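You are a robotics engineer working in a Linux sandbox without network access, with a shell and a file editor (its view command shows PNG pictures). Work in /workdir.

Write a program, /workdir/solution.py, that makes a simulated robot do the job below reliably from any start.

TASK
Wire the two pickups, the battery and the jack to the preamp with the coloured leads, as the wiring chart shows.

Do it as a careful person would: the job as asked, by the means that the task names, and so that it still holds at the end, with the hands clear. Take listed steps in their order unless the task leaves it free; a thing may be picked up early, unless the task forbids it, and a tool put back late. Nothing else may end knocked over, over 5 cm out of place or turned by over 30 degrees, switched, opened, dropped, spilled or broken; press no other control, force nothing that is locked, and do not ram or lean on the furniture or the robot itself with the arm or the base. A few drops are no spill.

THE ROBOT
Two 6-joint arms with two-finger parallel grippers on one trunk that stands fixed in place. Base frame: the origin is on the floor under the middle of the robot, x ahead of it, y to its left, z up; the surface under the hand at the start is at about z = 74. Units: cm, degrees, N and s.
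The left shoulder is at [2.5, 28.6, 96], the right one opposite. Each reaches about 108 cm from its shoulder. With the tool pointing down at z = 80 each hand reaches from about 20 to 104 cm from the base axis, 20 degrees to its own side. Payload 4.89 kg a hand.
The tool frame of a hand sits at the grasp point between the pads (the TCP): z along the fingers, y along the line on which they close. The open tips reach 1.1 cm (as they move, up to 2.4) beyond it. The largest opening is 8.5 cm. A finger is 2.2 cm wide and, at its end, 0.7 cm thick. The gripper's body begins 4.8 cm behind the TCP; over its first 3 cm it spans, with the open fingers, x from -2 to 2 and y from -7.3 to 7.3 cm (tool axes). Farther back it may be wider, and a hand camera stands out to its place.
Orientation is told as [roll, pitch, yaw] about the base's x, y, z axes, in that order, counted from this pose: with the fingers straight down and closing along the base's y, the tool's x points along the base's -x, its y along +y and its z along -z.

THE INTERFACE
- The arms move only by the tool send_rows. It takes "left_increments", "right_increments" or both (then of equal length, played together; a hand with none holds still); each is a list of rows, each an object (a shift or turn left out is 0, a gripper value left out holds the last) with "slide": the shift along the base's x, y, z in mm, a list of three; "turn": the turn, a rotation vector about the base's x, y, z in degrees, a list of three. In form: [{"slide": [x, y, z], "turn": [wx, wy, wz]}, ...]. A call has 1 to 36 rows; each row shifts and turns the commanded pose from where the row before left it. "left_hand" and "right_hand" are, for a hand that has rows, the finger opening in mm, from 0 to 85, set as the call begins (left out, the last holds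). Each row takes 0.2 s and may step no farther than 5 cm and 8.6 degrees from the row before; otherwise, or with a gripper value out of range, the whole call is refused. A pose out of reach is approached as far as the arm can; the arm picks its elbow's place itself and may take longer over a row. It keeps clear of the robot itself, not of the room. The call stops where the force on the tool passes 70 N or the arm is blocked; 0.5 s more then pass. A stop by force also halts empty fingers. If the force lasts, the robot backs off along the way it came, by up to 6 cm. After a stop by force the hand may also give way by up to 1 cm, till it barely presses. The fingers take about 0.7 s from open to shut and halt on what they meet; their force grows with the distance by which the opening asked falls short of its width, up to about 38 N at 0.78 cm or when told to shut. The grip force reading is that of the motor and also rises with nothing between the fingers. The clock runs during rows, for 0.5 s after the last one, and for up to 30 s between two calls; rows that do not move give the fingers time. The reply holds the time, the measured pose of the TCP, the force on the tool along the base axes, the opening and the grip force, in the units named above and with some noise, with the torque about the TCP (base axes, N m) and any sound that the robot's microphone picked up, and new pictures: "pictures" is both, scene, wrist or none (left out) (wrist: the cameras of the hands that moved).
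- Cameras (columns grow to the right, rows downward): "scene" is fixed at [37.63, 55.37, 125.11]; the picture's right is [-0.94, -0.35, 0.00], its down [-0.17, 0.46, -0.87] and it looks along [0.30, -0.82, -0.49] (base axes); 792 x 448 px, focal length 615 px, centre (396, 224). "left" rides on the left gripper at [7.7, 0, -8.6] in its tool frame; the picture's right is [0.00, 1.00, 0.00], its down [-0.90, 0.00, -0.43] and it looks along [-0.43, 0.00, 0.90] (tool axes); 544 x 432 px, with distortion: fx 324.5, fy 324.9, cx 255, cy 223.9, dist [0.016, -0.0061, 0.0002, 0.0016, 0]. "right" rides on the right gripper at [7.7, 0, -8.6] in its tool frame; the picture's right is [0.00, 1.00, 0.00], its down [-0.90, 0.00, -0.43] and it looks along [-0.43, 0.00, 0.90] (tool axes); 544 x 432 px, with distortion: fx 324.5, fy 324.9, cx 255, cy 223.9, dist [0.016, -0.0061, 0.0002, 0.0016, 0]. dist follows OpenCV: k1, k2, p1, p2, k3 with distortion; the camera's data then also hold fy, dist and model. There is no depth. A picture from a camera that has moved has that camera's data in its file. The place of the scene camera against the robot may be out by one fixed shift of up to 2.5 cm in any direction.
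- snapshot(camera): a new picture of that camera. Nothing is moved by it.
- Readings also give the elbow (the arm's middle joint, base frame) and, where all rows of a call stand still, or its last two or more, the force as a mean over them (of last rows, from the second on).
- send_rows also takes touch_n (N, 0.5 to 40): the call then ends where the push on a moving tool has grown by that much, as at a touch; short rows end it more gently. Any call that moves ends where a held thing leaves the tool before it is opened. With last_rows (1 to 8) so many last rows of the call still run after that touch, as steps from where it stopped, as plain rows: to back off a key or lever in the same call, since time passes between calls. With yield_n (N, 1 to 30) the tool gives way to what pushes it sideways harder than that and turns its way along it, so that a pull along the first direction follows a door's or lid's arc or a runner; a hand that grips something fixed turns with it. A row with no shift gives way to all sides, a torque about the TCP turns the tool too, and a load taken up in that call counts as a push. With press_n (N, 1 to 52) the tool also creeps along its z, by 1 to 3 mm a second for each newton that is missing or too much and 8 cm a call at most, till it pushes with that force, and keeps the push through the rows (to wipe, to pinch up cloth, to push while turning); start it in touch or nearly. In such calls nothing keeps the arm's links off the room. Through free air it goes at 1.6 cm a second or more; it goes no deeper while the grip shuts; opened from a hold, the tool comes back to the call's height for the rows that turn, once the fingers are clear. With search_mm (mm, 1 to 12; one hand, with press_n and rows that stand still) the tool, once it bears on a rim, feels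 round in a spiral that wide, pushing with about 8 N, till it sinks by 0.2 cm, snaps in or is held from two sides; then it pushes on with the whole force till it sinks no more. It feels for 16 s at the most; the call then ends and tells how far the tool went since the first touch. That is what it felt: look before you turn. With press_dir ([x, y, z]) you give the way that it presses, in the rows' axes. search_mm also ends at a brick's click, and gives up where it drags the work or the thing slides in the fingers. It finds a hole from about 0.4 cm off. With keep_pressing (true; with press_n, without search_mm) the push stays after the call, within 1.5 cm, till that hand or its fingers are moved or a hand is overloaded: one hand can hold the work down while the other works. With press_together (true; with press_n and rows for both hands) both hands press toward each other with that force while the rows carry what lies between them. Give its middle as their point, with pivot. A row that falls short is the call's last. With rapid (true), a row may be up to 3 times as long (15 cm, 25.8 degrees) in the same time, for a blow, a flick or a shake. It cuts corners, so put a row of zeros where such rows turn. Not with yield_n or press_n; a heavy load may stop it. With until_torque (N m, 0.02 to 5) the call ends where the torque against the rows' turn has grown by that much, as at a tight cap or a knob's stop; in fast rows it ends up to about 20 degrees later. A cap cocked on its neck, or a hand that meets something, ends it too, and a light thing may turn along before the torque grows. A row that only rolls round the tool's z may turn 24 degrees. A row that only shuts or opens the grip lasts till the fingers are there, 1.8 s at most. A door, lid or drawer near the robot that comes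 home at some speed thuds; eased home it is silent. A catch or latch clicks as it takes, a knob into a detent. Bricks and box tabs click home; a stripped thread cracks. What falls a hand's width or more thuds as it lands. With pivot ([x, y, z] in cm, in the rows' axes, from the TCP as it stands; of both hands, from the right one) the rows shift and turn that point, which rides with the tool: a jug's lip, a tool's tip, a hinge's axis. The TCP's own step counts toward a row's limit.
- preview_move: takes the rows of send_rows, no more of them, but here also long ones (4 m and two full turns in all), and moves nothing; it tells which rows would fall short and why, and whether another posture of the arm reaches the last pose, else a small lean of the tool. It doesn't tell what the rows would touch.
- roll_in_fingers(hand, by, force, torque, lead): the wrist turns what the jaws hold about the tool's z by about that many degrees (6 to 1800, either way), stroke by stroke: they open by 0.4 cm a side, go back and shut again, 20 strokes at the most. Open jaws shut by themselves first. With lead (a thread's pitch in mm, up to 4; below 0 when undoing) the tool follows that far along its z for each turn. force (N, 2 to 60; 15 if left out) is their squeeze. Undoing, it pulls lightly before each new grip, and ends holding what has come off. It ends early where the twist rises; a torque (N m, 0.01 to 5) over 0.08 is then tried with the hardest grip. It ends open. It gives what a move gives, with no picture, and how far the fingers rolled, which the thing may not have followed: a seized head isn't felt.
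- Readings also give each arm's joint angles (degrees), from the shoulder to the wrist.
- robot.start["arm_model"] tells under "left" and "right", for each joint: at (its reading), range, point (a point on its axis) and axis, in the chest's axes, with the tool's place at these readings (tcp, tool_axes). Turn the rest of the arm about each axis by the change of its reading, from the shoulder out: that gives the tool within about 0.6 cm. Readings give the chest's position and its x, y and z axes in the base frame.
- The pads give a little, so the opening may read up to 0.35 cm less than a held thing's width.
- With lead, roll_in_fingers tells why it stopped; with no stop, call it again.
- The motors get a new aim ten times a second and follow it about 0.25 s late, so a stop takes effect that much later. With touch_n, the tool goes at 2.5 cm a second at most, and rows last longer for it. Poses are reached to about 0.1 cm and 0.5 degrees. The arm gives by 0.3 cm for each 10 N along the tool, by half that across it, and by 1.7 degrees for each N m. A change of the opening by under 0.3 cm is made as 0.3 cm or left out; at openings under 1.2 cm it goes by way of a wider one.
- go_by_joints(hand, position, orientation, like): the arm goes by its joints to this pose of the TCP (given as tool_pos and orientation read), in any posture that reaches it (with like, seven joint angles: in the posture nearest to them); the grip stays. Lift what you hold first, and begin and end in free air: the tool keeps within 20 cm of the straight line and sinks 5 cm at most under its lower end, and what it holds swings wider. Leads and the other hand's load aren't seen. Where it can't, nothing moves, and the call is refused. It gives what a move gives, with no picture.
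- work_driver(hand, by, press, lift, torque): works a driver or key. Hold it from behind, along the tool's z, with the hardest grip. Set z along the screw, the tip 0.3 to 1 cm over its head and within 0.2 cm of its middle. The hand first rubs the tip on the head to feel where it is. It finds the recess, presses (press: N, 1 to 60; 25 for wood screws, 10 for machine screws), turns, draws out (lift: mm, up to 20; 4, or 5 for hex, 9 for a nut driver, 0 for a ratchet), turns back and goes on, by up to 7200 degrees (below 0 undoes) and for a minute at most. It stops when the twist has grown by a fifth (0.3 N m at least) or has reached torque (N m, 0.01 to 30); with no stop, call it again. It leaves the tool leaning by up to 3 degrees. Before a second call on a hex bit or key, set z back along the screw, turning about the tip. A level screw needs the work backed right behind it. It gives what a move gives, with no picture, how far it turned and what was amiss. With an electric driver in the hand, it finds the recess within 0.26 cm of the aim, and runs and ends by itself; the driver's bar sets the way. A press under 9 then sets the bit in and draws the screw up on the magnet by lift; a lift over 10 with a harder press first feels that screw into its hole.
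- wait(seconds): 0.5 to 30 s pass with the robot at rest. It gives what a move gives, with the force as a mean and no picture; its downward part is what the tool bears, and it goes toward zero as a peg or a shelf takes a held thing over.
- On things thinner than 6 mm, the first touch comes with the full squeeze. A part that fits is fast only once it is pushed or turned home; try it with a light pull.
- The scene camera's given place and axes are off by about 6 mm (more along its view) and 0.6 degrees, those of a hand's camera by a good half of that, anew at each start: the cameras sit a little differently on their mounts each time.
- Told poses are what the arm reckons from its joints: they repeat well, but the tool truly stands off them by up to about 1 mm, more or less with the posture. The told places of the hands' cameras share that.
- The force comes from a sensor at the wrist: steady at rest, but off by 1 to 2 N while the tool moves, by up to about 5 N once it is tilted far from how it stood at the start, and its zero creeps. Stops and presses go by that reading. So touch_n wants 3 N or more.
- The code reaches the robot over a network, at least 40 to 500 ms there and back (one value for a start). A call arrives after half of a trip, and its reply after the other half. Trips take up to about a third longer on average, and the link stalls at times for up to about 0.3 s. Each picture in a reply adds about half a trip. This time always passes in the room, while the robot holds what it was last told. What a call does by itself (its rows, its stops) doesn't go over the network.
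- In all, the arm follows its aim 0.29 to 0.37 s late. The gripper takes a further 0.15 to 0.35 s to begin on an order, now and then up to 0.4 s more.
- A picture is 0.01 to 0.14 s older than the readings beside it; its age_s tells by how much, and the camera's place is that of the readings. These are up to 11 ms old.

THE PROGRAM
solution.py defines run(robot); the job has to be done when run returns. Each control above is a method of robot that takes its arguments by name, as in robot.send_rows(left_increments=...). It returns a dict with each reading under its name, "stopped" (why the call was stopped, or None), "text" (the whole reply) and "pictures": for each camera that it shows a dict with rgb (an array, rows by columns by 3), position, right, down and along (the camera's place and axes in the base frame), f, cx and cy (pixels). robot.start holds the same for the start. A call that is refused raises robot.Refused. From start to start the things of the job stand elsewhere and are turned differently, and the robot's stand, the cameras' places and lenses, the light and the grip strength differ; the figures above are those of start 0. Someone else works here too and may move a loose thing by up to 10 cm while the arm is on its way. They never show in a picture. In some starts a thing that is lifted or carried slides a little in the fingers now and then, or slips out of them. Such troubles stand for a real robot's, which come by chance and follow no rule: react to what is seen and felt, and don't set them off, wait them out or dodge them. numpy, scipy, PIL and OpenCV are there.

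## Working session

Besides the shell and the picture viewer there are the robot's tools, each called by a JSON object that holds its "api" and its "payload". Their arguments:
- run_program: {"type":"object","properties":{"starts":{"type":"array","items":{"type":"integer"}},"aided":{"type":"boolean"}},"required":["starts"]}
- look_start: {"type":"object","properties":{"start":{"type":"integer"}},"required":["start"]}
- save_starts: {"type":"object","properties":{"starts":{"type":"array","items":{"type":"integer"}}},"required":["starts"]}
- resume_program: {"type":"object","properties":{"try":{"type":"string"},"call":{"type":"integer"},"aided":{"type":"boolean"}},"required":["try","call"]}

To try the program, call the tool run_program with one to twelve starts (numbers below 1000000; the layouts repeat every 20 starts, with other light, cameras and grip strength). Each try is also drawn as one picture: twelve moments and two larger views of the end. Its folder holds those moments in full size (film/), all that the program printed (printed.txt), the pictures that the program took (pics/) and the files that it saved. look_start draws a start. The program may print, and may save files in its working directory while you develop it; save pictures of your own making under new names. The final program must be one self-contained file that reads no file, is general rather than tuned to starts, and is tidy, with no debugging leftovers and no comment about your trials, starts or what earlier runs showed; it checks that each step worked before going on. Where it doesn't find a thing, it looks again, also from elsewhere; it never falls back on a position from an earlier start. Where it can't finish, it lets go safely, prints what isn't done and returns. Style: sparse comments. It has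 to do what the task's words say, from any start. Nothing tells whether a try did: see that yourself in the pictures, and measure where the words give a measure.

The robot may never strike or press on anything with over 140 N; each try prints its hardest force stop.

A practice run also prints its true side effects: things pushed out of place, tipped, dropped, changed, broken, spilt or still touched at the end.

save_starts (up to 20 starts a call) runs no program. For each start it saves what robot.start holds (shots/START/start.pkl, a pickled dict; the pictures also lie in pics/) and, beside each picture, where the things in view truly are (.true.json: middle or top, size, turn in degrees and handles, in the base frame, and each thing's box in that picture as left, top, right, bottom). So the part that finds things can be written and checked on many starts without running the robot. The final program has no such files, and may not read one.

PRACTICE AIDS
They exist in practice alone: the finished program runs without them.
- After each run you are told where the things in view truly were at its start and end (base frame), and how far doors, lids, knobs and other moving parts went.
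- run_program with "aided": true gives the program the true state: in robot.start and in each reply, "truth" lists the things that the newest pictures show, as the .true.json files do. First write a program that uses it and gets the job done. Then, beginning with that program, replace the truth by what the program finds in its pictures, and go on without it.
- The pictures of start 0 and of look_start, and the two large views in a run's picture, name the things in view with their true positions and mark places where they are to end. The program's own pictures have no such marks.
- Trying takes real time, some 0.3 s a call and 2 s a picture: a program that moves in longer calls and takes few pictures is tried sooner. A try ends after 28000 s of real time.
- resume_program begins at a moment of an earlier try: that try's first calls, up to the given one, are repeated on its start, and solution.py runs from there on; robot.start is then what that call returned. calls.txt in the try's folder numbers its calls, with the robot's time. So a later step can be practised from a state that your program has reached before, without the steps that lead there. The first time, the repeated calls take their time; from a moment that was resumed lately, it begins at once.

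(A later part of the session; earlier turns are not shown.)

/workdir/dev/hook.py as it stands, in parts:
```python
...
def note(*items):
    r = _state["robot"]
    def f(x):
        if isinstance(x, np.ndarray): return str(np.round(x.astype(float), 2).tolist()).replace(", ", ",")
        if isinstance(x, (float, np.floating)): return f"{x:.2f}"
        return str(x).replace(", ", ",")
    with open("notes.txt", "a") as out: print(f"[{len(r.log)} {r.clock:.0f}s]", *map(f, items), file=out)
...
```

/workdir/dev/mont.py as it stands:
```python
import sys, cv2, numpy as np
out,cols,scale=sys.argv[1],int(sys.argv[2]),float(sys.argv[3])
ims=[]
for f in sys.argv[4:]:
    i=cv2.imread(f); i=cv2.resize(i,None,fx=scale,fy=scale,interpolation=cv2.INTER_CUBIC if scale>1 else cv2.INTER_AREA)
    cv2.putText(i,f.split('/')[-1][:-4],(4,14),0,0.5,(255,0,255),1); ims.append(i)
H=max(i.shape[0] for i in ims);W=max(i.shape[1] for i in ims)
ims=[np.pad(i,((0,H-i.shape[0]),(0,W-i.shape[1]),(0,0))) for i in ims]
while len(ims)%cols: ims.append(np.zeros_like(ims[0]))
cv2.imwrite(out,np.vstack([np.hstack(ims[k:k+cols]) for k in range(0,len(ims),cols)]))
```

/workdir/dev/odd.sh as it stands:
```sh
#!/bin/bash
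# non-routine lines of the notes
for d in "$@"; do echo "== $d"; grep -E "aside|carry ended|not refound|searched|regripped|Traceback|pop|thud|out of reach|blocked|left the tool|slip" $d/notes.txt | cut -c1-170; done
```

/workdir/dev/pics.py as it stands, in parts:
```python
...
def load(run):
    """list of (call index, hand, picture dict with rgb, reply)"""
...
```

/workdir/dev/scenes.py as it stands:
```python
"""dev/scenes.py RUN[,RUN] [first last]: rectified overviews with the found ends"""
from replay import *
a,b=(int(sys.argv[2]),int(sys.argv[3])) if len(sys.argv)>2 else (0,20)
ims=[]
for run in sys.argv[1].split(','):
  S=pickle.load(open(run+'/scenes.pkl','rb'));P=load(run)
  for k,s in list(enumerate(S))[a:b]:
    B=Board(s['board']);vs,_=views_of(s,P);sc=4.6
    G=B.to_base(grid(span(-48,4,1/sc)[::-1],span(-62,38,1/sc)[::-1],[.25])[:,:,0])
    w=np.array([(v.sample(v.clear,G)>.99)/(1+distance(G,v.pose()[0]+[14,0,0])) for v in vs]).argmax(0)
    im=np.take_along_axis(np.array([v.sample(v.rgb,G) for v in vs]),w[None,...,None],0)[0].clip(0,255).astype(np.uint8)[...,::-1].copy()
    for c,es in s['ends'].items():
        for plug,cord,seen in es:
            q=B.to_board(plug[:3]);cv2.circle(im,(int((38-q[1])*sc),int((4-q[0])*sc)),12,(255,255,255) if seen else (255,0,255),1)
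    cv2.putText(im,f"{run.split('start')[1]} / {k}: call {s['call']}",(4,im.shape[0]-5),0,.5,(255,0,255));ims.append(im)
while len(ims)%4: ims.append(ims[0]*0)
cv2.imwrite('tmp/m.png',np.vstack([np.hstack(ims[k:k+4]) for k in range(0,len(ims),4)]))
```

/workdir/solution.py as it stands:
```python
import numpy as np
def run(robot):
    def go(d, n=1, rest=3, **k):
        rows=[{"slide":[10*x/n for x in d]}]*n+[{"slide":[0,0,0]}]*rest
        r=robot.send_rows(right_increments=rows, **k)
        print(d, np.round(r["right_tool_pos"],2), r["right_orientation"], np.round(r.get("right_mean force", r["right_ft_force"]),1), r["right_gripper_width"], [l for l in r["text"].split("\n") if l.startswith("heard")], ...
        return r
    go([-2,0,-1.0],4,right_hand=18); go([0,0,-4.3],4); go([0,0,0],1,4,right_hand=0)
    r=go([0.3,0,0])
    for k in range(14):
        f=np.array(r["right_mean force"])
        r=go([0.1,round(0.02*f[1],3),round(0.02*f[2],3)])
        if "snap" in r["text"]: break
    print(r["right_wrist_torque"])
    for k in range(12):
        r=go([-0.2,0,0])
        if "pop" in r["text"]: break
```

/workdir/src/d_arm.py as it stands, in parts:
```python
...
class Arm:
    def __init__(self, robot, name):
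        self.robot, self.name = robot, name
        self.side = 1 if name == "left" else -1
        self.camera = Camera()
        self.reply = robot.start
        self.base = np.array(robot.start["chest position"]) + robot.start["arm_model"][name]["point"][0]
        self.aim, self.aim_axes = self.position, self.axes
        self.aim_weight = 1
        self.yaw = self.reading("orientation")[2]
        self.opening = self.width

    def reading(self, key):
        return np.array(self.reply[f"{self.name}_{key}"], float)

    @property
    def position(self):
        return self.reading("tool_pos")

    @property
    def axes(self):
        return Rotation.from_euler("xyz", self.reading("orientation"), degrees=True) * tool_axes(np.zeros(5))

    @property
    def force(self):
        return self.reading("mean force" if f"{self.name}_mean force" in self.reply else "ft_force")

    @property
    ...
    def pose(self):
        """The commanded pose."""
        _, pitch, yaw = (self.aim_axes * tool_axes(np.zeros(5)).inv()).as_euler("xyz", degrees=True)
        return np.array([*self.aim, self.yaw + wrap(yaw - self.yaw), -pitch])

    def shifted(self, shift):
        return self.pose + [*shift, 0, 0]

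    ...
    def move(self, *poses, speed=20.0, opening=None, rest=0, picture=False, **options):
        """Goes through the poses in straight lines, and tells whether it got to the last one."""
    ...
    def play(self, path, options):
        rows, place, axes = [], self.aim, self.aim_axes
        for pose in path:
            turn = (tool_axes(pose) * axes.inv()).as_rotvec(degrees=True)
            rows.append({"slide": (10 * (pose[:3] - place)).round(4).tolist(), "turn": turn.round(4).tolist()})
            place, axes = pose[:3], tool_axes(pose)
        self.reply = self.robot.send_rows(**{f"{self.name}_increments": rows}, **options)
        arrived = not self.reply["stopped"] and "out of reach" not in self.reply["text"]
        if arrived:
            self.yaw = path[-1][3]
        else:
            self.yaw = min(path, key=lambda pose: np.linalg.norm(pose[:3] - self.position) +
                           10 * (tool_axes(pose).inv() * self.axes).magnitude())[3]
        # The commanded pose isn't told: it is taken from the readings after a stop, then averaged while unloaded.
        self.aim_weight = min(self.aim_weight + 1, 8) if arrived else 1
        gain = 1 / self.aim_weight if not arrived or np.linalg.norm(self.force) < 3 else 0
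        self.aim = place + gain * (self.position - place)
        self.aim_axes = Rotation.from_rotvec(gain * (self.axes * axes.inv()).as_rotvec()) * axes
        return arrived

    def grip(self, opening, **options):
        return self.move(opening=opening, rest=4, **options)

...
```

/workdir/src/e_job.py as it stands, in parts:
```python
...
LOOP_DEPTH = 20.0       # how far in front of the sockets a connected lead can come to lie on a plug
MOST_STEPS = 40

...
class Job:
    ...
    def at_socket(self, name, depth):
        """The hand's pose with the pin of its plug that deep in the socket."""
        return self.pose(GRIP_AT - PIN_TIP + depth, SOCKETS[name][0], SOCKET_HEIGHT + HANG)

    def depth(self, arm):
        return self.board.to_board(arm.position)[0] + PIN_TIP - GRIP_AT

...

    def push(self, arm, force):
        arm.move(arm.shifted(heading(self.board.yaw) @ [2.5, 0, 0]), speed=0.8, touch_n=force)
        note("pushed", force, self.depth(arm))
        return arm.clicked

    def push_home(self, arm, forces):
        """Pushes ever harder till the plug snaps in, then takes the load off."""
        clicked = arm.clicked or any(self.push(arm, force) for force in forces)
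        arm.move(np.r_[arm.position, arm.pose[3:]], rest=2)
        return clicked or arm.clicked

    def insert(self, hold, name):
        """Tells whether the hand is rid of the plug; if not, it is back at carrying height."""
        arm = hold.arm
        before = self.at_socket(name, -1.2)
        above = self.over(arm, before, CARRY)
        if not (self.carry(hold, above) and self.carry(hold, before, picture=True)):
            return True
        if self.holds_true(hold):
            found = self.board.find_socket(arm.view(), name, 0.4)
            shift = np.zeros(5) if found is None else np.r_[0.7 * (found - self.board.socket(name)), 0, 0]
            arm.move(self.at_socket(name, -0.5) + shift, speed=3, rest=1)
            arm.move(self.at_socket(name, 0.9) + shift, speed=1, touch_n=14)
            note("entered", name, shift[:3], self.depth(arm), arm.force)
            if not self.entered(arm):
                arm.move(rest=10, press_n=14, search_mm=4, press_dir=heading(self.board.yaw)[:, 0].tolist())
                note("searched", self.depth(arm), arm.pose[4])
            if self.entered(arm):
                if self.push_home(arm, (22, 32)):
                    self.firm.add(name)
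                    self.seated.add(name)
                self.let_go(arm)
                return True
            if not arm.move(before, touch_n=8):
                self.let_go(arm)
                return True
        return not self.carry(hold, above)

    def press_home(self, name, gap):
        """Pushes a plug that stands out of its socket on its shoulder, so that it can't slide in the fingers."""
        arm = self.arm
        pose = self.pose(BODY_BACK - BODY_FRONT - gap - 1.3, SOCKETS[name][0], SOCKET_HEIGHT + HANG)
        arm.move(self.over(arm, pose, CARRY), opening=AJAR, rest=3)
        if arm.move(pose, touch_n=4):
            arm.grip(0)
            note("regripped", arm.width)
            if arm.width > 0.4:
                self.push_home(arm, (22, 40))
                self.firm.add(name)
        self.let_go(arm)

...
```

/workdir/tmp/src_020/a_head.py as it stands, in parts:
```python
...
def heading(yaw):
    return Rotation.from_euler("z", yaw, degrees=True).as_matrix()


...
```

```bash
cd /workdir
python3 - <<'EOF'
p='src/d_arm.py'; s=open(p).read()
s=s.replace('''    @property
    def clicked(self):
        return any(line.startswith("heard") and "snap" in line for line in self.reply["text"].splitlines())

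''','')
s=s.replace('''        self.opening = self.width

''','''        self.opening = self.width
        self.clicked = False

''')
s=s.replace('''        arrived = not self.reply["stopped"]''','''        self.clicked |= any(line.startswith("heard") and "snap" in line for line in self.reply["text"].splitlines())
        arrived = not self.reply["stopped"]''')
open(p,'w').write(s)

p='src/e_job.py'; s=open(p).read()
a=s.index("    def push(self, arm, force):"); b=s.index("    def insert(self")
s=s[:a]+'''    def push_home(self, arm, unloaded):
        """Pushes in small steps till the plug snaps in, giving way sideways lest it jam. Tells the last force."""
        axes = heading(self.board.yaw)
        for _ in range(20):
            force = (arm.force - unloaded) @ axes
            note("push", force, self.depth(arm), arm.width)
            if arm.clicked or -force[0] > FULL_PUSH or self.depth(arm) > DEEPEST:
                break
            arm.move(arm.shifted(axes @ [0.18, *np.clip(0.02 * force[1:], -0.08, 0.08)]), rest=3)
        arm.move(np.r_[arm.position, arm.pose[3:]], rest=2)
        return -force[0]

'''+s[b:]
s=s.replace('''            arm.move(self.at_socket(name, -0.5) + shift, speed=3, rest=1)
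            arm.move(self.at_socket(name, 0.9) + shift, speed=1, touch_n=14)
''','''            arm.move(self.at_socket(name, -0.5) + shift, speed=3, rest=4)
            unloaded, arm.clicked = arm.force, False
            arm.move(self.at_socket(name, 1.1) + shift, speed=1, touch_n=14, rest=3)
''')
s=s.replace('''                if self.push_home(arm, (22, 32)):
''','''                self.push_home(arm, unloaded)
                if arm.clicked:
''')
s=s.replace('''        if arm.move(pose, touch_n=4):
            arm.grip(0)
            note("regripped", arm.width)
            if arm.width > 0.4:
                self.push_home(arm, (22, 40))
                self.firm.add(name)
''','''        if arm.move(pose, touch_n=4, rest=4):
            unloaded, arm.clicked = arm.force, False
            arm.grip(0)
            note("regripped", arm.width)
            if arm.width > 0.4 and (self.push_home(arm, unloaded) > FULL_PUSH or arm.clicked):
                self.firm.add(name)
''')
s=s.replace('''MOST_STEPS = 40''','''DEEPEST = 1.75          # the depth of a pin, by the hand's place, at which the fingers near the socket's face
FULL_PUSH = 42.0        # N
MOST_STEPS = 40''')
open(p,'w').write(s)
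EOF
./build.sh
cat > dev/pushes.py <<'EOF'
import sys,re,numpy as np
for run in sys.argv[1:]:
    out=[];peak=0;last=None
    for l in open(run+'/notes.txt').read().split('\n'):
        m=re.match(r'\[(\d+) \d+s\] +(.*)',l)
        if not m: continue
        t=m.group(2)
        if t.startswith('push '):
            f=eval(t.split()[1]); peak=max(peak,-f[0]); last=(float(t.split()[2])); continue
        if last is not None and 'snap' not in t: out.append('%.0f(%.1f)'%(peak,last)); peak=0; last=None
        if t.startswith('entered'): out.append(' |'+t[8:].split(' [')[0].replace('preamp ','p').replace(' pickup','')[:4]+':')
        elif t.startswith('searched'): out.append('s')
        elif t.startswith('regripped'): out.append(' R')
        elif 'snap' in t: out.append('*')
    print(run[-3:],''.join(out))
EOF
```

```text
1242 solution.py
```

{"api": "run_program", "payload": {"starts": [85,81,87,89,92,93,96,80], "aided": true}}

```text
start 85: the program ran to its end; ended at 825 s after 260 calls; force stops 0; side effects: none; picture: runs/024_start85/film.png
truly, at the start (base frame, cm): green lead middle [62.8, -31.2, 74.2]; green plug middle [71.5, -24.2, 74.5], turned -64.0 degrees; green plug middle [73.7, -28.5, 74.5], turned -64.0 degrees; red lead middle [61.1, -16.2, 74.2]; red plug middle [71.2, -11.4, 74.5], turned -77.0 degrees; red plug middle [72.3, -16.1, 74.5], turned -77.0 degrees; yellow lead middle [59.6, 14.5, 74.2]; yellow plug middle [70.7, 14.0, 74.5], turned -105.0 degrees; yellow plug middle [69.5, 9.3, 74.5], turned -105.0 degrees; blue lead middle [63.9, 5.5, 74.2]; blue plug middle [74.4, 1.7, 74.5], turned -122.0 degrees; blue plug middle [71.9, -2.4, 74.5], turned -122.0 degrees; knurled ring nut middle [67.4, 28.5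, 75.8], turned 90.0 degrees; knurled ring nut middle [71.8, 28.5, 75.8], turned 90.0 degrees; brass washer middle [67.4, 34.1, 75.7], turned 90.0 degrees; brass washer middle [71.8, 34.1, 75.7], turned 90.0 degrees
truly, at the end (base frame, cm): green lead middle [69.7, 4.8, 75.5]; green plug middle [80.2, 8.5, 77.3], turned -90.0 degrees; green plug middle [80.3, 0.1, 77.3], turned -91.0 degrees; red lead middle [70.9, 7.1, 75.5]; red plug middle [80.3, 17.5, 77.3], turned -90.0 degrees; red plug middle [80.4, -3.3, 77.3], turned -90.0 degrees; yellow lead middle [70.9, -17.0, 75.4]; yellow plug middle [80.3, -6.7, 77.3], turned -90.0 degrees; yellow plug middle [80.3, -27.2, 77.3], turned -90.0 degrees; blue lead middle [69.8, -15.1, 75.5]; blue plug middle [80.3, -10.1, 77.3], turned -90.0 degrees; blue plug middle [80.4, -18.5, 77.3], turned -90.0 degrees; wiring chart middle [99.5, -4.6, 87.3], turned -92.0 degrees; brass base plate middle [63.3, -71.5, 76.6], turned -90.0 degrees; knurled ring nut middle [71.8, 28.5, 75.8], turned 90.0 degrees; knurled ring nut middle [76.2, 28.5, 75.8], turned 90.0 degrees
All four leads are connected.
260 calls 88 pictures 10 scenes

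start 81: the program ran to its end; ended at 865 s after 274 calls; force stops 0; side effects: none; picture: runs/024_start81/film.png
truly, at the start (base frame, cm): green lead middle [44.3, -10.5, 74.3]; green plug middle [55.6, -11.5, 74.6], turned -109.0 degrees; green plug middle [53.9, -16.3, 74.5], turned -108.0 degrees; red lead middle [51.8, -8.6, 74.3]; red plug middle [61.4, -2.8, 74.5], turned -72.0 degrees; red plug middle [63.0, -7.4, 74.5], turned -71.0 degrees; yellow lead middle [52.4, 24.3, 74.2]; yellow plug middle [63.2, 21.3, 74.5], turned -118.0 degrees; yellow plug middle [60.9, 17.1, 74.5], turned -118.0 degrees; blue lead middle [50.3, 4.3, 74.2]; blue plug middle [60.9, 7.9, 74.5], turned -84.0 degrees; blue plug middle [61.4, 3.2, 74.5], turned -84.0 degrees; knurled ring nut middle [66.2, 33.5, 75.8], turned 90.0 degrees; knurled ring nut middle [61.8, 33.5, 75.8], turned 90.0 degrees; hex jack nut middle [70.6, 33.5, 75.8], turned 90.0 degrees; knurled ring nut middle [57.4, 33.5, 75.8], turned 90.0 degrees
truly, at the end (base frame, cm): green lead middle [59.8, 10.1, 75.6]; green plug middle [70.3, 5.1, 77.3], turned 90.0 degrees; green plug middle [70.4, 13.5, 77.3], turned 90.0 degrees; red lead middle [60.9, 12.1, 75.4]; red plug middle [70.4, 22.5, 77.3], turned -90.0 degrees; yellow lead middle [60.9, -11.9, 75.4]; yellow plug middle [70.4, -22.2, 77.3], turned -90.0 degrees; blue lead middle [59.7, -9.1, 75.6]; blue plug middle [70.3, -13.5, 77.3], turned -90.0 degrees; brass base plate middle [53.3, -66.5, 76.6], turned -90.0 degrees; wiring chart middle [89.4, 0.0, 87.3], turned -90.0 degrees; alnico bar middle [60.8, -66.5, 75.8], turned -90.0 degrees; knurled ring nut middle [57.4, 33.5, 75.8], turned 90.0 degrees;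 knurled ring nut middle [61.8, 33.5, 75.8], turned 90.0 degrees; knurled ring nut middle [66.2, 33.5, 75.8], turned 90.0 degrees
All four leads are connected.
274 calls 96 pictures 11 scenes

start 87: the program ran to its end; ended at 854 s after 262 calls; force stops 0; side effects: none; picture: runs/024_start87/film.png
truly, at the start (base frame, cm): green lead middle [59.6, -6.9, 74.2]; green plug middle [70.4, -10.0, 74.5], turned -119.0 degrees; green plug middle [68.1, -14.2, 74.5], turned -119.0 degrees; red lead middle [58.1, 11.2, 74.3]; red plug middle [68.4, 7.0, 74.5], turned -122.0 degrees; red plug middle [65.8, 2.9, 74.5], turned -126.0 degrees; yellow lead middle [48.4, 22.7, 74.2]; yellow plug middle [59.2, 25.5, 74.5], turned -88.0 degrees; yellow plug middle [59.4, 20.8, 74.5], turned -88.0 degrees; blue lead middle [59.2, 17.4, 74.3]; blue plug middle [69.8, 21.2, 74.5], turned -81.0 degrees; blue plug middle [70.4, 16.5, 74.5], turned -86.0 degrees; knurled ring nut middle [62.4, 43.5, 75.8], turned 90.0 degrees; knurled ring nut middle [66.8, 43.5, 75.8], turned 90.0 degrees; knurled ring nut middle [71.2, 43.5, 75.8], turned 90.0 degrees; hex jack nut middle [75.6, 43.5, 75.8], turned 90.0 degrees
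truly, at the end (base frame, cm): green lead middle [64.7, 19.8, 75.5]; green plug middle [75.3, 23.5, 77.3], turned -90.0 degrees; green plug middle [75.3, 15.1, 77.3], turned -90.0 degrees; red lead middle [65.9, 22.1, 75.5]; red plug middle [75.4, 32.5, 77.3], turned -90.0 degrees; red plug middle [75.4, 11.7, 77.3], turned -90.0 degrees; yellow lead middle [65.8, -1.7, 75.8]; yellow plug middle [75.3, 8.3, 77.3], turned -90.0 degrees; yellow plug middle [75.3, -12.2, 77.3], turned -90.0 degrees; blue lead middle [64.8, 0.7, 75.3]; blue plug middle [75.3, 4.9, 77.3], turned -90.0 degrees; blue plug middle [75.4, -3.5, 77.3], turned -90.0 degrees; brass base plate middle [58.3, -56.5, 76.6], turned -90.0 degrees; wiring chart middle [94.8, 14.5, 87.3], turned -89.0 degrees; alnico bar middle [65.8, -56.5, 75.8], turned -90.0 degrees; knurled ring nut middle [66.8, 43.5, 75.8], turned 90.0 degrees
All four leads are connected.
262 calls 90 pictures 10 scenes

start 89: the program ran to its end; ended at 818 s after 255 calls; force stops 0; side effects: none; picture: runs/024_start89/film.png
truly, at the start (base frame, cm): green lead middle [55.2, -20.4, 74.2]; green plug middle [65.4, -15.9, 74.5], turned -79.0 degrees; green plug middle [66.4, -20.6, 74.5], turned -79.0 degrees; red lead middle [55.1, -4.8, 74.2]; red plug middle [63.7, 2.4, 74.5], turned -63.0 degrees; red plug middle [65.9, -1.9, 74.5], turned -63.0 degrees; yellow lead middle [49.1, 21.3, 74.2]; yellow plug middle [58.8, 26.9, 74.5], turned -73.0 degrees; yellow plug middle [60.2, 22.3, 74.5], turned -73.0 degrees; blue lead middle [53.8, 12.6, 74.2]; blue plug middle [65.0, 14.0, 74.5], turned -95.0 degrees; blue plug middle [64.5, 9.2, 74.5], turned -95.0 degrees; knurled ring nut middle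 [61.8, 38.5, 75.8], turned 90.0 degrees; knurled ring nut middle [66.2, 38.5, 75.8], turned 90.0 degrees; knurled ring nut middle [57.4, 38.5, 75.8], turned 90.0 degrees; brass washer middle [61.8, 44.1, 75.7], turned 90.0 degrees
truly, at the end (base frame, cm): green lead middle [59.6, 14.8, 75.5]; green plug middle [70.2, 18.5, 77.3], turned -90.0 degrees; green plug middle [70.3, 10.1, 77.3], turned -90.0 degrees; red lead middle [60.9, 17.2, 75.4]; red plug middle [70.3, 27.5, 77.3], turned -90.0 degrees; red plug middle [70.4, 6.7, 77.3], turned -90.0 degrees; yellow lead middle [60.7, -6.7, 75.7]; yellow plug middle [70.3, 3.3, 77.3], turned -90.0 degrees; yellow plug middle [70.3, -17.2, 77.3], turned -90.0 degrees; blue lead middle [59.9, -5.2, 75.3]; blue plug middle [70.3, -0.1, 77.3], turned -90.0 degrees; brass base plate middle [53.3, -61.5, 76.6], turned -90.0 degrees; alnico bar middle [60.8, -61.5, 75.8], turned -90.0 degrees; wiring chart middle [89.4, 5.0, 87.3], turned -90.0 degrees; knurled ring nut middle [57.4, 38.5, 75.8], turned 90.0 degrees; knurled ring nut middle [61.8, 38.5, 75.8], turned 90.0 degrees
All four leads are connected.
255 calls 88 pictures 10 scenes

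start 92: the program ran to its end; ended at 930 s after 290 calls; force stops 0; side effects: none; picture: runs/024_start92/film.png
truly, at the start (base frame, cm): green lead middle [63.6, -32.4, 74.2]; green plug middle [72.9, -26.1, 74.5], turned -68.0 degrees; green plug middle [74.7, -30.5, 74.5], turned -68.0 degrees; red lead middle [66.2, -12.9, 74.4]; red plug middle [77.2, -11.8, 74.5], turned -97.0 degrees; red plug middle [76.7, -16.6, 74.5], turned -97.0 degrees; yellow lead middle [60.2, 11.1, 74.2]; yellow plug middle [70.8, 7.7, 74.5], turned -120.0 degrees; yellow plug middle [68.4, 3.5, 74.5], turned -120.0 degrees; blue lead middle [57.9, -14.2, 74.2]; blue plug middle [68.6, -10.9, 74.5], turned -85.0 degrees; blue plug middle [69.0, -15.6, 74.5], turned -85.0 degrees; knurled ring nut middle [67.4, 23.5, 75.8], turned 90.0 degrees; knurled ring nut middle [71.8, 23.5, 75.8], turned 90.0 degrees; brass washer middle [67.4, 29.1, 75.7], turned 90.0 degrees; brass washer middle [71.8, 29.1, 75.7], turned 90.0 degrees
truly, at the end (base frame, cm): green lead middle [69.8, -0.2, 75.5]; green plug middle [80.4, 3.5, 77.3], turned -90.0 degrees; green plug middle [80.4, -4.9, 77.3], turned -90.0 degrees; red lead middle [70.9, 2.1, 75.3]; red plug middle [80.3, 12.5, 77.3], turned -90.0 degrees; red plug middle [80.3, -8.3, 77.3], turned -90.0 degrees; yellow lead middle [70.8, -22.0, 75.4]; yellow plug middle [80.3, -11.7, 77.3], turned -90.0 degrees; yellow plug middle [80.3, -32.2, 77.3], turned -90.0 degrees; blue lead middle [69.7, -20.0, 75.5]; blue plug middle [80.3, -15.1, 77.3], turned -90.0 degrees; blue plug middle [80.3, -23.5, 77.3], turned -90.0 degrees; wiring chart middle [98.8, -4.9, 87.3], turned -90.0 degrees; brass base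 plate middle [63.3, -76.5, 76.6], turned -90.0 degrees; knurled ring nut middle [71.8, 23.5, 75.8], turned 90.0 degrees; knurled ring nut middle [76.2, 23.5, 75.8], turned 90.0 degrees
All four leads are connected.
290 calls 104 pictures 12 scenes

start 93: the program ran to its end; ended at 861 s after 263 calls; force stops 0; side effects: none; picture: runs/024_start93/film.png
truly, at the start (base frame, cm): green lead middle [60.1, -9.7, 74.2]; green plug middle [70.6, -12.6, 74.5], turned -117.0 degrees; green plug middle [69.2, -16.4, 74.5], turned -115.0 degrees; red lead middle [62.5, 1.2, 74.5]; red plug middle [73.3, 0.5, 74.5], turned 95.0 degrees; red plug middle [70.9, -4.3, 74.5], turned 43.0 degrees; yellow lead middle [61.6, 22.0, 74.2]; yellow plug middle [72.8, 22.8, 74.5], turned -98.0 degrees; yellow plug middle [72.1, 18.1, 74.5], turned -98.0 degrees; blue lead middle [64.7, 5.1, 74.2]; blue plug middle [75.4, 8.5, 74.5], turned -85.0 degrees; blue plug middle [75.9, 3.7, 74.5], turned -85.0 degrees; knurled ring nut middle [67.4, 38.5, 75.8], turned 90.0 degrees; knurled ring nut middle [71.8, 38.5, 75.8], turned 90.0 degrees; knurled ring nut middle [76.2, 38.5, 75.8], turned 90.0 degrees; brass washer middle [67.4, 44.1, 75.7], turned 90.0 degrees
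truly, at the end (base frame, cm): green lead middle [69.7, 14.8, 75.5]; green plug middle [80.4, 18.5, 77.3], turned -90.0 degrees; green plug middle [80.3, 10.1, 77.3], turned -90.0 degrees; red lead middle [70.9, 17.0, 76.0]; red plug middle [80.4, 6.7, 77.3], turned 90.0 degrees; red plug middle [80.3, 27.5, 77.3], turned 90.0 degrees; yellow lead middle [70.9, -6.9, 75.3]; yellow plug middle [80.4, 3.3, 77.3], turned -90.0 degrees; yellow plug middle [80.4, -17.2, 77.3], turned -90.0 degrees; blue lead middle [69.6, -4.1, 75.6]; blue plug middle [80.3, -0.1, 77.3], turned -90.0 degrees; blue plug middle [80.3, -8.5, 77.3], turned -90.0 degrees; wiring chart middle [98.8, 5.5, 87.3], turned -90.0 degrees; brass base plate middle [63.3, -61.5, 76.6], turned -90.0 degrees; knurled ring nut middle [67.4, 38.5, 75.8], turned 90.0 degrees; alnico bar middle [70.8, -61.5, 75.8], turned -90.0 degrees
All four leads are connected.
263 calls 90 pictures 10 scenes

start 96: the program ran to its end; ended at 823 s after 263 calls; force stops 0; side effects: none; picture: runs/024_start96/film.png
truly, at the start (base frame, cm): green lead middle [53.0, -12.2, 74.2]; green plug middle [64.1, -10.8, 74.5], turned -95.0 degrees; green plug middle [63.6, -15.6, 74.5], turned -95.0 degrees; red lead middle [51.6, -4.9, 74.2]; red plug middle [61.8, -0.4, 74.5], turned -79.0 degrees; red plug middle [62.7, -5.1, 74.5], turned -79.0 degrees; yellow lead middle [46.3, 12.0, 74.2]; yellow plug middle [56.5, 16.5, 74.5], turned -78.0 degrees; yellow plug middle [57.4, 11.8, 74.5], turned -78.0 degrees; blue lead middle [55.7, 8.9, 74.3]; blue plug middle [65.7, 13.2, 74.5], turned -76.0 degrees; blue plug middle [66.9, 8.6, 74.5], turned -76.0 degrees; knurled ring nut middle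 [57.4, 38.5, 75.8], turned 90.0 degrees; knurled ring nut middle [61.8, 38.5, 75.8], turned 90.0 degrees; knurled ring nut middle [66.2, 38.5, 75.8], turned 90.0 degrees; brass washer middle [57.4, 44.1, 75.7], turned 90.0 degrees
truly, at the end (base frame, cm): green lead middle [59.7, 14.8, 75.5]; green plug middle [70.3, 18.5, 77.3], turned -90.0 degrees; red lead middle [60.9, 17.1, 75.4]; red plug middle [70.2, 27.5, 77.3], turned -90.0 degrees; yellow lead middle [60.8, -6.8, 75.7]; yellow plug middle [70.3, -17.2, 77.3], turned -90.0 degrees; brass base plate middle [53.3, -61.5, 76.6], turned -90.0 degrees; alnico bar middle [60.8, -61.5, 75.8], turned -90.0 degrees; wiring chart middle [90.0, 6.7, 87.3], turned -91.0 degrees; knurled ring nut middle [57.4, 38.5, 75.8], turned 90.0 degrees; knurled ring nut middle [61.8, 38.5, 75.8], turned 90.0 degrees; knurled ring nut middle [66.2, 38.5, 75.8], turned 90.0 degrees
All four leads are connected.
263 calls 90 pictures 10 scenes

start 80: the program ran to its end; ended at 936 s after 271 calls; force stops 0; side effects: none; picture: runs/024_start80/film.png
truly, at the start (base frame, cm): green lead middle [58.4, -33.1, 74.2]; green plug middle [66.9, -25.9, 74.5], turned -62.0 degrees; green plug middle [69.2, -30.1, 74.5], turned -62.0 degrees; red lead middle [55.3, -16.5, 74.2]; red plug middle [66.3, -14.5, 74.5], turned -92.0 degrees; red plug middle [66.1, -19.3, 74.5], turned -92.0 degrees; yellow lead middle [48.0, 4.0, 74.2]; yellow plug middle [59.1, 5.9, 74.5], turned -93.0 degrees; yellow plug middle [58.8, 1.1, 74.5], turned -93.0 degrees; blue lead middle [60.7, 4.9, 74.2]; blue plug middle [71.7, 6.8, 74.5], turned -93.0 degrees; blue plug middle [71.5, 2.0, 74.5], turned -93.0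 degrees; knurled ring nut middle [62.4, 23.5, 75.8], turned 90.0 degrees; knurled ring nut middle [66.8, 23.5, 75.8], turned 90.0 degrees; brass washer middle [62.4, 29.1, 75.7], turned 90.0 degrees; knurled ring nut middle [71.2, 23.5, 75.8], turned 90.0 degrees
truly, at the end (base frame, cm): green lead middle [64.7, -0.1, 75.5]; green plug middle [75.3, 3.5, 77.3], turned -90.0 degrees; green plug middle [75.3, -4.9, 77.3], turned -90.0 degrees; red lead middle [65.8, 2.2, 75.4]; red plug middle [75.3, 12.5, 77.3], turned -90.0 degrees; red plug middle [75.4, -8.3, 77.3], turned -90.0 degrees; yellow lead middle [65.8, -21.5, 75.8]; yellow plug middle [75.4, -11.7, 77.3], turned -90.0 degrees; yellow plug middle [75.3, -32.2, 77.3], turned -91.0 degrees; blue lead middle [64.8, -19.7, 75.3]; blue plug middle [75.3, -15.1, 77.3], turned -90.0 degrees; blue plug middle [75.3, -23.5, 77.3], turned -90.0 degrees; wiring chart middle [94.7, -6.6, 87.3], turned -91.0 degrees; knurled ring nut middle [66.8, 23.5, 75.8], turned 90.0 degrees; knurled ring nut middle [71.2, 23.5, 75.8], turned 90.0 degrees
All four leads are connected.
271 calls 96 pictures 11 scenes
```

```bash
cd /workdir && python3 dev/pushes.py runs/024_*; dev/odd.sh runs/024_* | grep -v searched; grep -A8 "entered neck" runs/024_start85/notes.txt;  grep -A8 "entered neck" runs/024_start89/notes.txt; grep -A8 "entered batt" runs/024_start96/notes.txt
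```

```text
t80  |batt:*19(1.3) |p9 V:*10(1.4) |neck:*22(1.3) |pNEC:*21(1.2) |brid:*8(1.4) |pBRI:*21(1.5) |pOUT:*18(1.5) |jack:*9(1.5)
t81  |p9 V:*17(1.5) |batt:*11(1.4) |neck:*18(1.4) |pNEC:*9(1.4) |jack:*15(1.4) |pOUT:*15(1.4) |pBRI:*19(1.4) |brid:*19(1.4)
t85  |batt:*20(1.4) |p9 V:*14(1.6) |neck:*21(1.2) |pNEC:*22(1.3) |jack:*15(1.5) |pOUT:*11(1.4) |brid:*22(1.5) |pBRI:*11(1.3)
t87  |batt:*18(1.4) |p9 V:*11(1.5) |neck:*11(1.5) |pNEC:*20(1.3) |pBRI:*16(1.4) |brid:*12(1.3) |pOUT:*22(1.5) |jack:*21(1.2)
t89  |batt:*11(1.3) |p9 V:*18(1.4) |neck:*19(1.3) |pNEC:*12(1.3) |brid:*15(1.6) |pBRI:*16(1.5) |pOUT:*12(1.3) |jack:*12(1.5)
t92  |p9 V:*18(1.4) |batt:*10(1.2) |neck:*18(1.5) |pNEC:*22(1.5) |jack:*19(1.3) |pOUT:*12(1.4) |brid:*19(1.4) |pBRI:*10(1.2)
t93  |p9 V:*22(1.5) |batt:*11(1.5) |neck:s*20(1.5) |pNEC:*19(1.3) |jack:*18(1.6) |pOUT:*21(1.5) |pBRI:*12(1.4) |brid:*9(1.6)
t96  |batt:*20(1.4) |p9 V:*21(1.3) |neck:*9(1.4) |pNEC:*15(1.2) |pBRI:*14(1.4) |brid:s*23(1.6) |pOUT:s*19(1.5) |jack:s*20(1.5)
== runs/024_start80
[28 95s] aside yellow [-17.17,21.81,0.0,0.0]
== runs/024_start81
[117 392s] aside green [-13.44,-20.29,0.0,40.0]
== runs/024_start85
== runs/024_start87
== runs/024_start89
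== runs/024_start92
[51 180s] aside blue [-12.72,-10.53,0.0,0.0]
[69 234s] aside blue [-7.47,-9.77,0.0,0.0]
== runs/024_start93
== runs/024_start96
[125 435s] entered neck pickup [0.0,0.02,-0.03] 0.79 [-12.44,-3.69,3.78]
[125 435s] push [-12.27,-3.93,3.85] 0.79 0.96
[126 437s] push [-15.15,-2.89,3.19] 0.84 0.96
[127 438s] push [-18.33,-1.88,2.74] 0.89 0.96
[128 440s] push [-20.71,-0.96,2.57] 0.95 0.96
[129 441s]    * heard: snap
[129 441s] push [-17.87,-1.05,1.18] 1.22 0.96
[134 453s] SCENE G(-17,-12,-86R) B(-5,-43,-2R)(-39,-56,-154L?) Y
[134 453s] connect green preamp NECK right 0.26
[122 432s] entered neck pickup [-0.0,-0.0,-0.02] 0.80 [-9.01,-1.08,1.38]
[122 432s] push [-8.86,-1.22,1.06] 0.80 1.01
[123 433s] push [-12.27,-0.28,2.16] 0.88 1.01
[124 435s] push [-15.95,0.9,2.89] 0.96 1.01
[125 436s] push [-18.81,0.07,1.47] 1.02 1.01
[126 438s]    * heard: snap
[126 438s] push [-17.18,0.54,0.94] 1.31 1.01
[131 449s] SCENE G(-18,-13,-91R) B(-5,-37,-2R)(-39,-37,170L?) Y(-5,-51,-14L)(-40,-48,-166R?)
[131 449s] connect green preamp NECK left 0.27
[79 297s] entered battery [-0.0,0.02,0.03] 0.87 [-5.93,-3.83,2.16]
[79 297s] push [-5.75,-4.32,2.11] 0.87 0.97
[80 298s] push [-9.08,-2.2,1.01] 0.96 0.97
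[81 300s] push [-12.3,-0.97,1.47] 1.02 0.97
[82 301s] push [-16.82,-1.13,2.32] 1.12 0.97
[83 303s] push [-20.43,-0.03,2.81] 1.20 0.97
[84 304s]    * heard: snap
[84 304s] push [-16.27,0.08,-0.46] 1.45 0.97
[89 316s] SCENE R(-17,-3,-88R) G(-8,-20,-5R)(-7,-16,-6L) B(-4,-37,-2L)(-38,-38,-134R?) Y(-4,-51,-20L)(-40,-47,-172R?)
```

```bash
cd /workdir && python3 - <<'EOF'
p='src/e_job.py'; s=open(p).read()
s=s.replace('''        """Pushes in small steps till the plug snaps in, giving way sideways lest it jam. Tells the last force."""
        axes = heading(self.board.yaw)
''','''        """Pushes in small steps, a few past the click, and gives way sideways lest the plug jam. Tells the last force."""
        axes, past_click = heading(self.board.yaw), 0
''')
s=s.replace('''            if arm.clicked or -force[0] > FULL_PUSH or self.depth(arm) > DEEPEST:
                break
''','''            if past_click == 3 or -force[0] > FULL_PUSH or self.depth(arm) > DEEPEST:
                break
            past_click += arm.clicked
''')
open(p,'w').write(s)
EOF
./build.sh
awk -F'[][ ]' '$2>=105 && $2<=128' runs/024_start81/notes.txt | cut -c1-160;  awk -F'[][ ]' '$2>=40 && $2<=90' runs/024_start92/notes.txt | cut -c1-160; cd dev && cd .. && python3 dev/scenes.py runs/024_start92 0 8
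```

```text
1243 solution.py
[108 369s] SCENE G(-17,-17,-89R)(-19,-18,-109R) B Y(-4,-37,-4R)(-39,-35,169L?)
[108 369s] connect green preamp NECK left 1.55
[110 377s] closer green 0.50 [-17.51,-16.11,0.5,-87.66] 0.08 1.00
[112 380s] closer green 7.75 [-17.56,-9.23,0.25,-91.41] 0.02 0.08
[115 386s] lowered 0.04
[116 388s] gripped 0.26
[117 392s] aside green [-13.44,-20.29,0.0,40.0]
[124 415s] SCENE G(-13,-24,-8L)(-13,-20,46L) B Y(-4,-37,-2R)(-39,-35,164L?)
[124 415s] connect green neck pickup left 0.04
[126 423s] closer green 0.50 [-13.51,-24.42,0.5,-7.66] 0.04 0.01
[42 154s] SCENE R(-5,-6,-8R)(-4,-2,-5L) G(-9,-16,22L)(-7,-21,22R) B(-12,-5,6R)(-13,-1,4L) Y(-41,-51,170L)(-5,-51,0R)
[44 164s] closer blue 0.50 [-12.89,-5.74,0.5,7.34] 0.03 1.00
[46 168s] closer blue 9.25 [-23.76,-6.95,0.25,367.59] 0.12 0.00
[49 174s] lowered -0.02
[50 176s] gripped 0.29
[51 180s] aside blue [-12.72,-10.53,0.0,0.0]
[60 208s] SCENE R(-4,-6,-12R)(-4,-2,-8L) G(-9,-16,24L)(-7,-21,22R) B(-9,-7,16R)(-12,-2,19L) Y(-41,-51,171L)(-5,-51,0R)
[62 218s] closer blue 0.50 [-9.43,-7.26,0.5,14.84] 0.05 1.00
[64 222s] closer blue 4.75 [-13.33,-8.4,0.25,16.09] 0.02 0.00
[67 228s] lowered 0.01
[68 231s] gripped 0.23
[69 234s] aside blue [-7.47,-9.77,0.0,0.0]
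[78 262s] SCENE R(-4,-2,-6L)(-4,-6,-11R) G(-9,-16,24L)(-7,-21,22R) B(-12,-1,15L)(-8,-10,4R) Y(-41,-51,170L)(-5,-51,-2R)
[80 272s] closer blue 0.50 [-8.17,-9.71,0.5,3.59] 0.10 0.00
[83 280s] lowered -0.01
[84 281s] gripped 1.01
[85 285s] in hand -0.18 -0.12 0.00
[86 302s] lay blue [-43.13,-43.12,0.0,0.0] [-4.88,-43.01,0.0,0.0] -0.00 0.00
```

View /workdir/tmp/m.png

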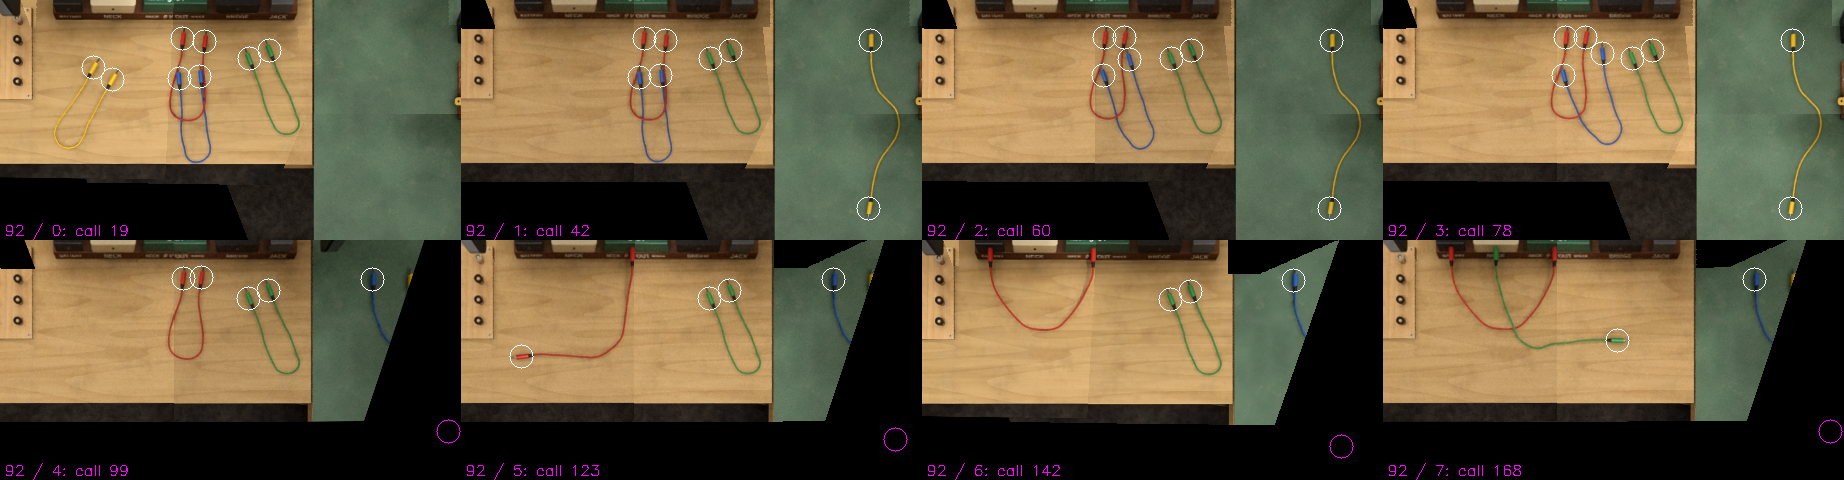

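```bash
cd /workdir && ls runs/024_start92/pics | head -8; python3 dev/mont.py tmp/m.png 3 1.0 $(ls runs/024_start92/pics/*right.png | head -3) $(ls runs/024_start96/pics/*right.png | head -3); python3 - <<'EOF'
import json,glob,numpy as np
for s in range(20):
    T={}
    for f in glob.glob(f'/workdir/shots/{s}/pics/*.true.json'):
        d=json.load(open(f)); d=d if isinstance(d,list) else d.get('things',d)
        for t in d: T.setdefault(t['name'],t)
    c=T.get('wiring chart'); h=T.get('hex jack nut')
    if c: print(s,c['centre'],c.get('size'),c.get('yaw'),c.get('tilt'), np.round(np.subtract(c['centre'][:2],np.subtract(h['centre'][:2],[-0.92,33.5])),1) if h else None)
EOF
```

```text
000_left.json
000_left.png
000_right.json
000_right.png
000_scene.json
000_scene.png
002_right.json
002_right.png
```

View /workdir/tmp/m.png

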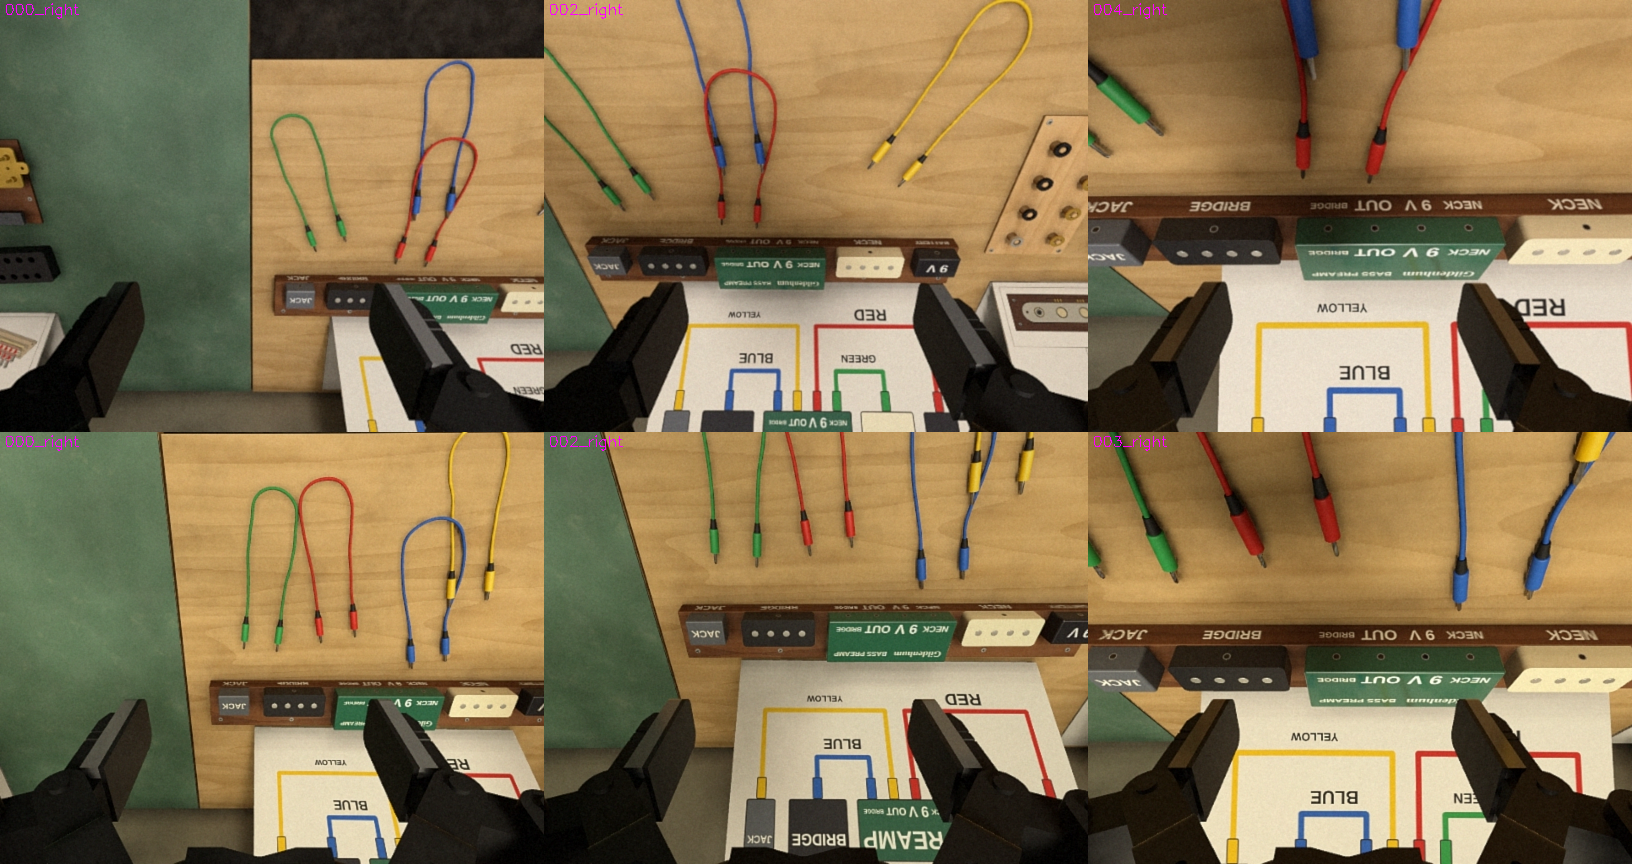

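```bash
cd /workdir && ls shots/0 shots/0/pics | head -20; python3 - <<'EOF'
import pickle,glob,numpy as np
for run in sorted(glob.glob('runs/02[014]_*')):
    L=pickle.load(open(run+'/log.pkl','rb'));B=pickle.load(open(run+'/scenes.pkl','rb'))[-1]['board']
    c=next((t for n,k,r in L for t in r.get('truth') or [] if t['name']=='wiring chart'),None)
    print(run[-2:],np.round(np.array(c['centre'])-B[:3],1),c['size'],c['yaw'],c.get('tilt'),end=' | ')
EOF
cat dev/replay.py dev/pics.py
```

```text
shots/0:
pics
start.pkl

shots/0/pics:
000_left.json
000_left.png
000_left.true.json
000_right.json
000_right.png
000_right.true.json
000_scene.json
000_scene.png
000_scene.true.json
80 [18.2  3.4 13.3] [42.0, 19.3, 26.5] -91.0 0 | 82 [18.  -0.1 13.3] [42.0, 19.3, 26.5] -87.0 0 | 83 [18.1  2.3 13.3] [42.0, 19.3, 26.5] -91.0 0 | 84 [18.6 -2.  13.3] [42.0, 19.3, 26.5] -90.0 0 | 85 [18.   0.4 13.3] [42.0, 19.3, 26.5] -92.0 0 | 86 [18.4 -0.2 13.3] [42.0, 19.3, 26.5] -89.0 0 | 88 [17.6 -0.1 13.3] [42.0, 19.3, 26.5] -91.0 0 | 91 [17.3  2.  13.3] [42.0, 19.3, 26.5] -91.0 0 | 85 [18.   0.4 13.3] [42.0, 19.3, 26.5] -92.0 0 | 90 [17.7 -1.3 13.2] [42.0, 19.3, 26.5] -93.0 0 | 94 [17.  -2.8 13.3] [42.0, 19.3, 26.5] -90.0 0 | 95 [17.2  3.6 13.3] [42.0, 19.3, 26.5] -91.0 0 | 96 [18.6  1.6 13.3] [42.0, 19.3, 26.5] -91.0 0 | 97 [18.5 -2.7 13.2] [42.0, 19.3, 26.5] -90.0 0 | 98 [17.2 -2.9 13.3] [42.0, 19.3, 26.5] -89.0 0 | 99 [17.8  0.4 13.3] [42.0, 19.3, 26.5] -88.0 0 | 80 [18.2  3.4 13.3] [42.0, 19.3, 26.5] -91.0 0 | 81 [17.9  0.1 13.3] [42.0, 19.3, 26.5] -90.0 0 | 85 [18.   0.4 13.3] [42.0, 19.3, 26.5] -92.0 0 | 87 [18.3  4.5 13.3] [42.0, 19.3, 26.5] -89.0 0 | 89 [17.9 -0.1 13.3] [42.0, 19.3, 26.5] -90.0 0 | 92 [17.3  5.1 13.3] [42.0, 19.3, 26.5] -90.0 0 | 93 [17.4  0.5 13.3] [42.0, 19.3, 26.5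] -90.0 0 | 96 [18.6  1.6 13.3] [42.0, 19.3, 26.5] -91.0 0 | """dev/replay.py RUN[,RUN] [k ...]: plans again on the overviews of a run"""
import sys,time; sys.path.insert(0,'/workdir/dev')
from pics import *
exec(open('solution.py').read().split('import pickle as _pickle')[0])
def note(*a): print('   ',*[np.round(x,1) if isinstance(x,(np.ndarray,float)) else x for x in a])
def views_of(s,P):
    Q=[q for q in P if q[0]<=s['call'] and q[1]!='scene']
    if 'views' in s: Q=[[q for q in Q if np.allclose(q[2]['position'],v)][-1] for v in s['views']]
    else: Q=Q[-2:]
    vs=[]
    for i,h,p,r in Q:
        c=Camera();c.mount,c.bench=s['cams'][h];vs.append(View(rgb(p),c))
    return vs,h
def job_at(run,k,P=None):
    S=pickle.load(open(run+'/scenes.pkl','rb'));P=P or load(run);s=S[k]
    st=pickle.load(open(f"shots/{int(run.split('start')[1])%60}/start.pkl",'rb'))
    class Rb: start=st
    J=Job(Rb);J.board=Board(s['board']);J.seated=set(s['seated']);vs,h=views_of(s,P)
    J.arm=J.arms[h=='right']
    return J,Scene(J.board,vs,J.seated)
if __name__=='__main__':
  for run in sys.argv[1].split(','):
    for k in map(int,sys.argv[2:]):
        t0=time.time();J,sc=job_at(run,k);b=J.board;t1=time.time()
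        c=J.next_lead(sc)
        print(run,k,*[f"{c[0].upper()}" + "".join("(%.0f,%.0f,%.0f%s%s)" % (*(e.plug - b.pose)[:2], wrap(e.plug[3]), " LR"[e.side], "" if e.seen else "?") for e in es) for c, es in sc.ends.items()], '->',c,c and J.in_the_way(sc,c))
        if c:
            for cost,e,name,arm,way in J.plans(sc,c): print('     %.2f'%cost,(e.plug-b.pose)[:2].round(),name,arm.name,way is not None and (way[0]-b.pose).round())
        print('     %.1f+%.1fs'%(t1-t0,time.time()-t1))
import pickle, glob, json, re, numpy as np, cv2
def load(run):
    """list of (call index, hand, picture dict with rgb, reply)"""
    L=pickle.load(open(run+'/log.pkl','rb'))
    files={}
    for f in sorted(glob.glob(run+'/pics/*.png')):
        m=re.search(r'(\d+)_(\w+)\.png',f)
        if int(m[1])>0: files.setdefault(m[2],[]).append(f)
    out=[];n={}
    for i,(name,k,r) in enumerate(L):
        for h,p in r['pictures'].items():
            j=n.get(h,0);n[h]=j+1
            out.append((i+1,h,dict(p,file=files[h][j]),r))
    return out
def rgb(p):
    p['rgb']=cv2.imread(p['file'])[...,::-1].copy();return p
```

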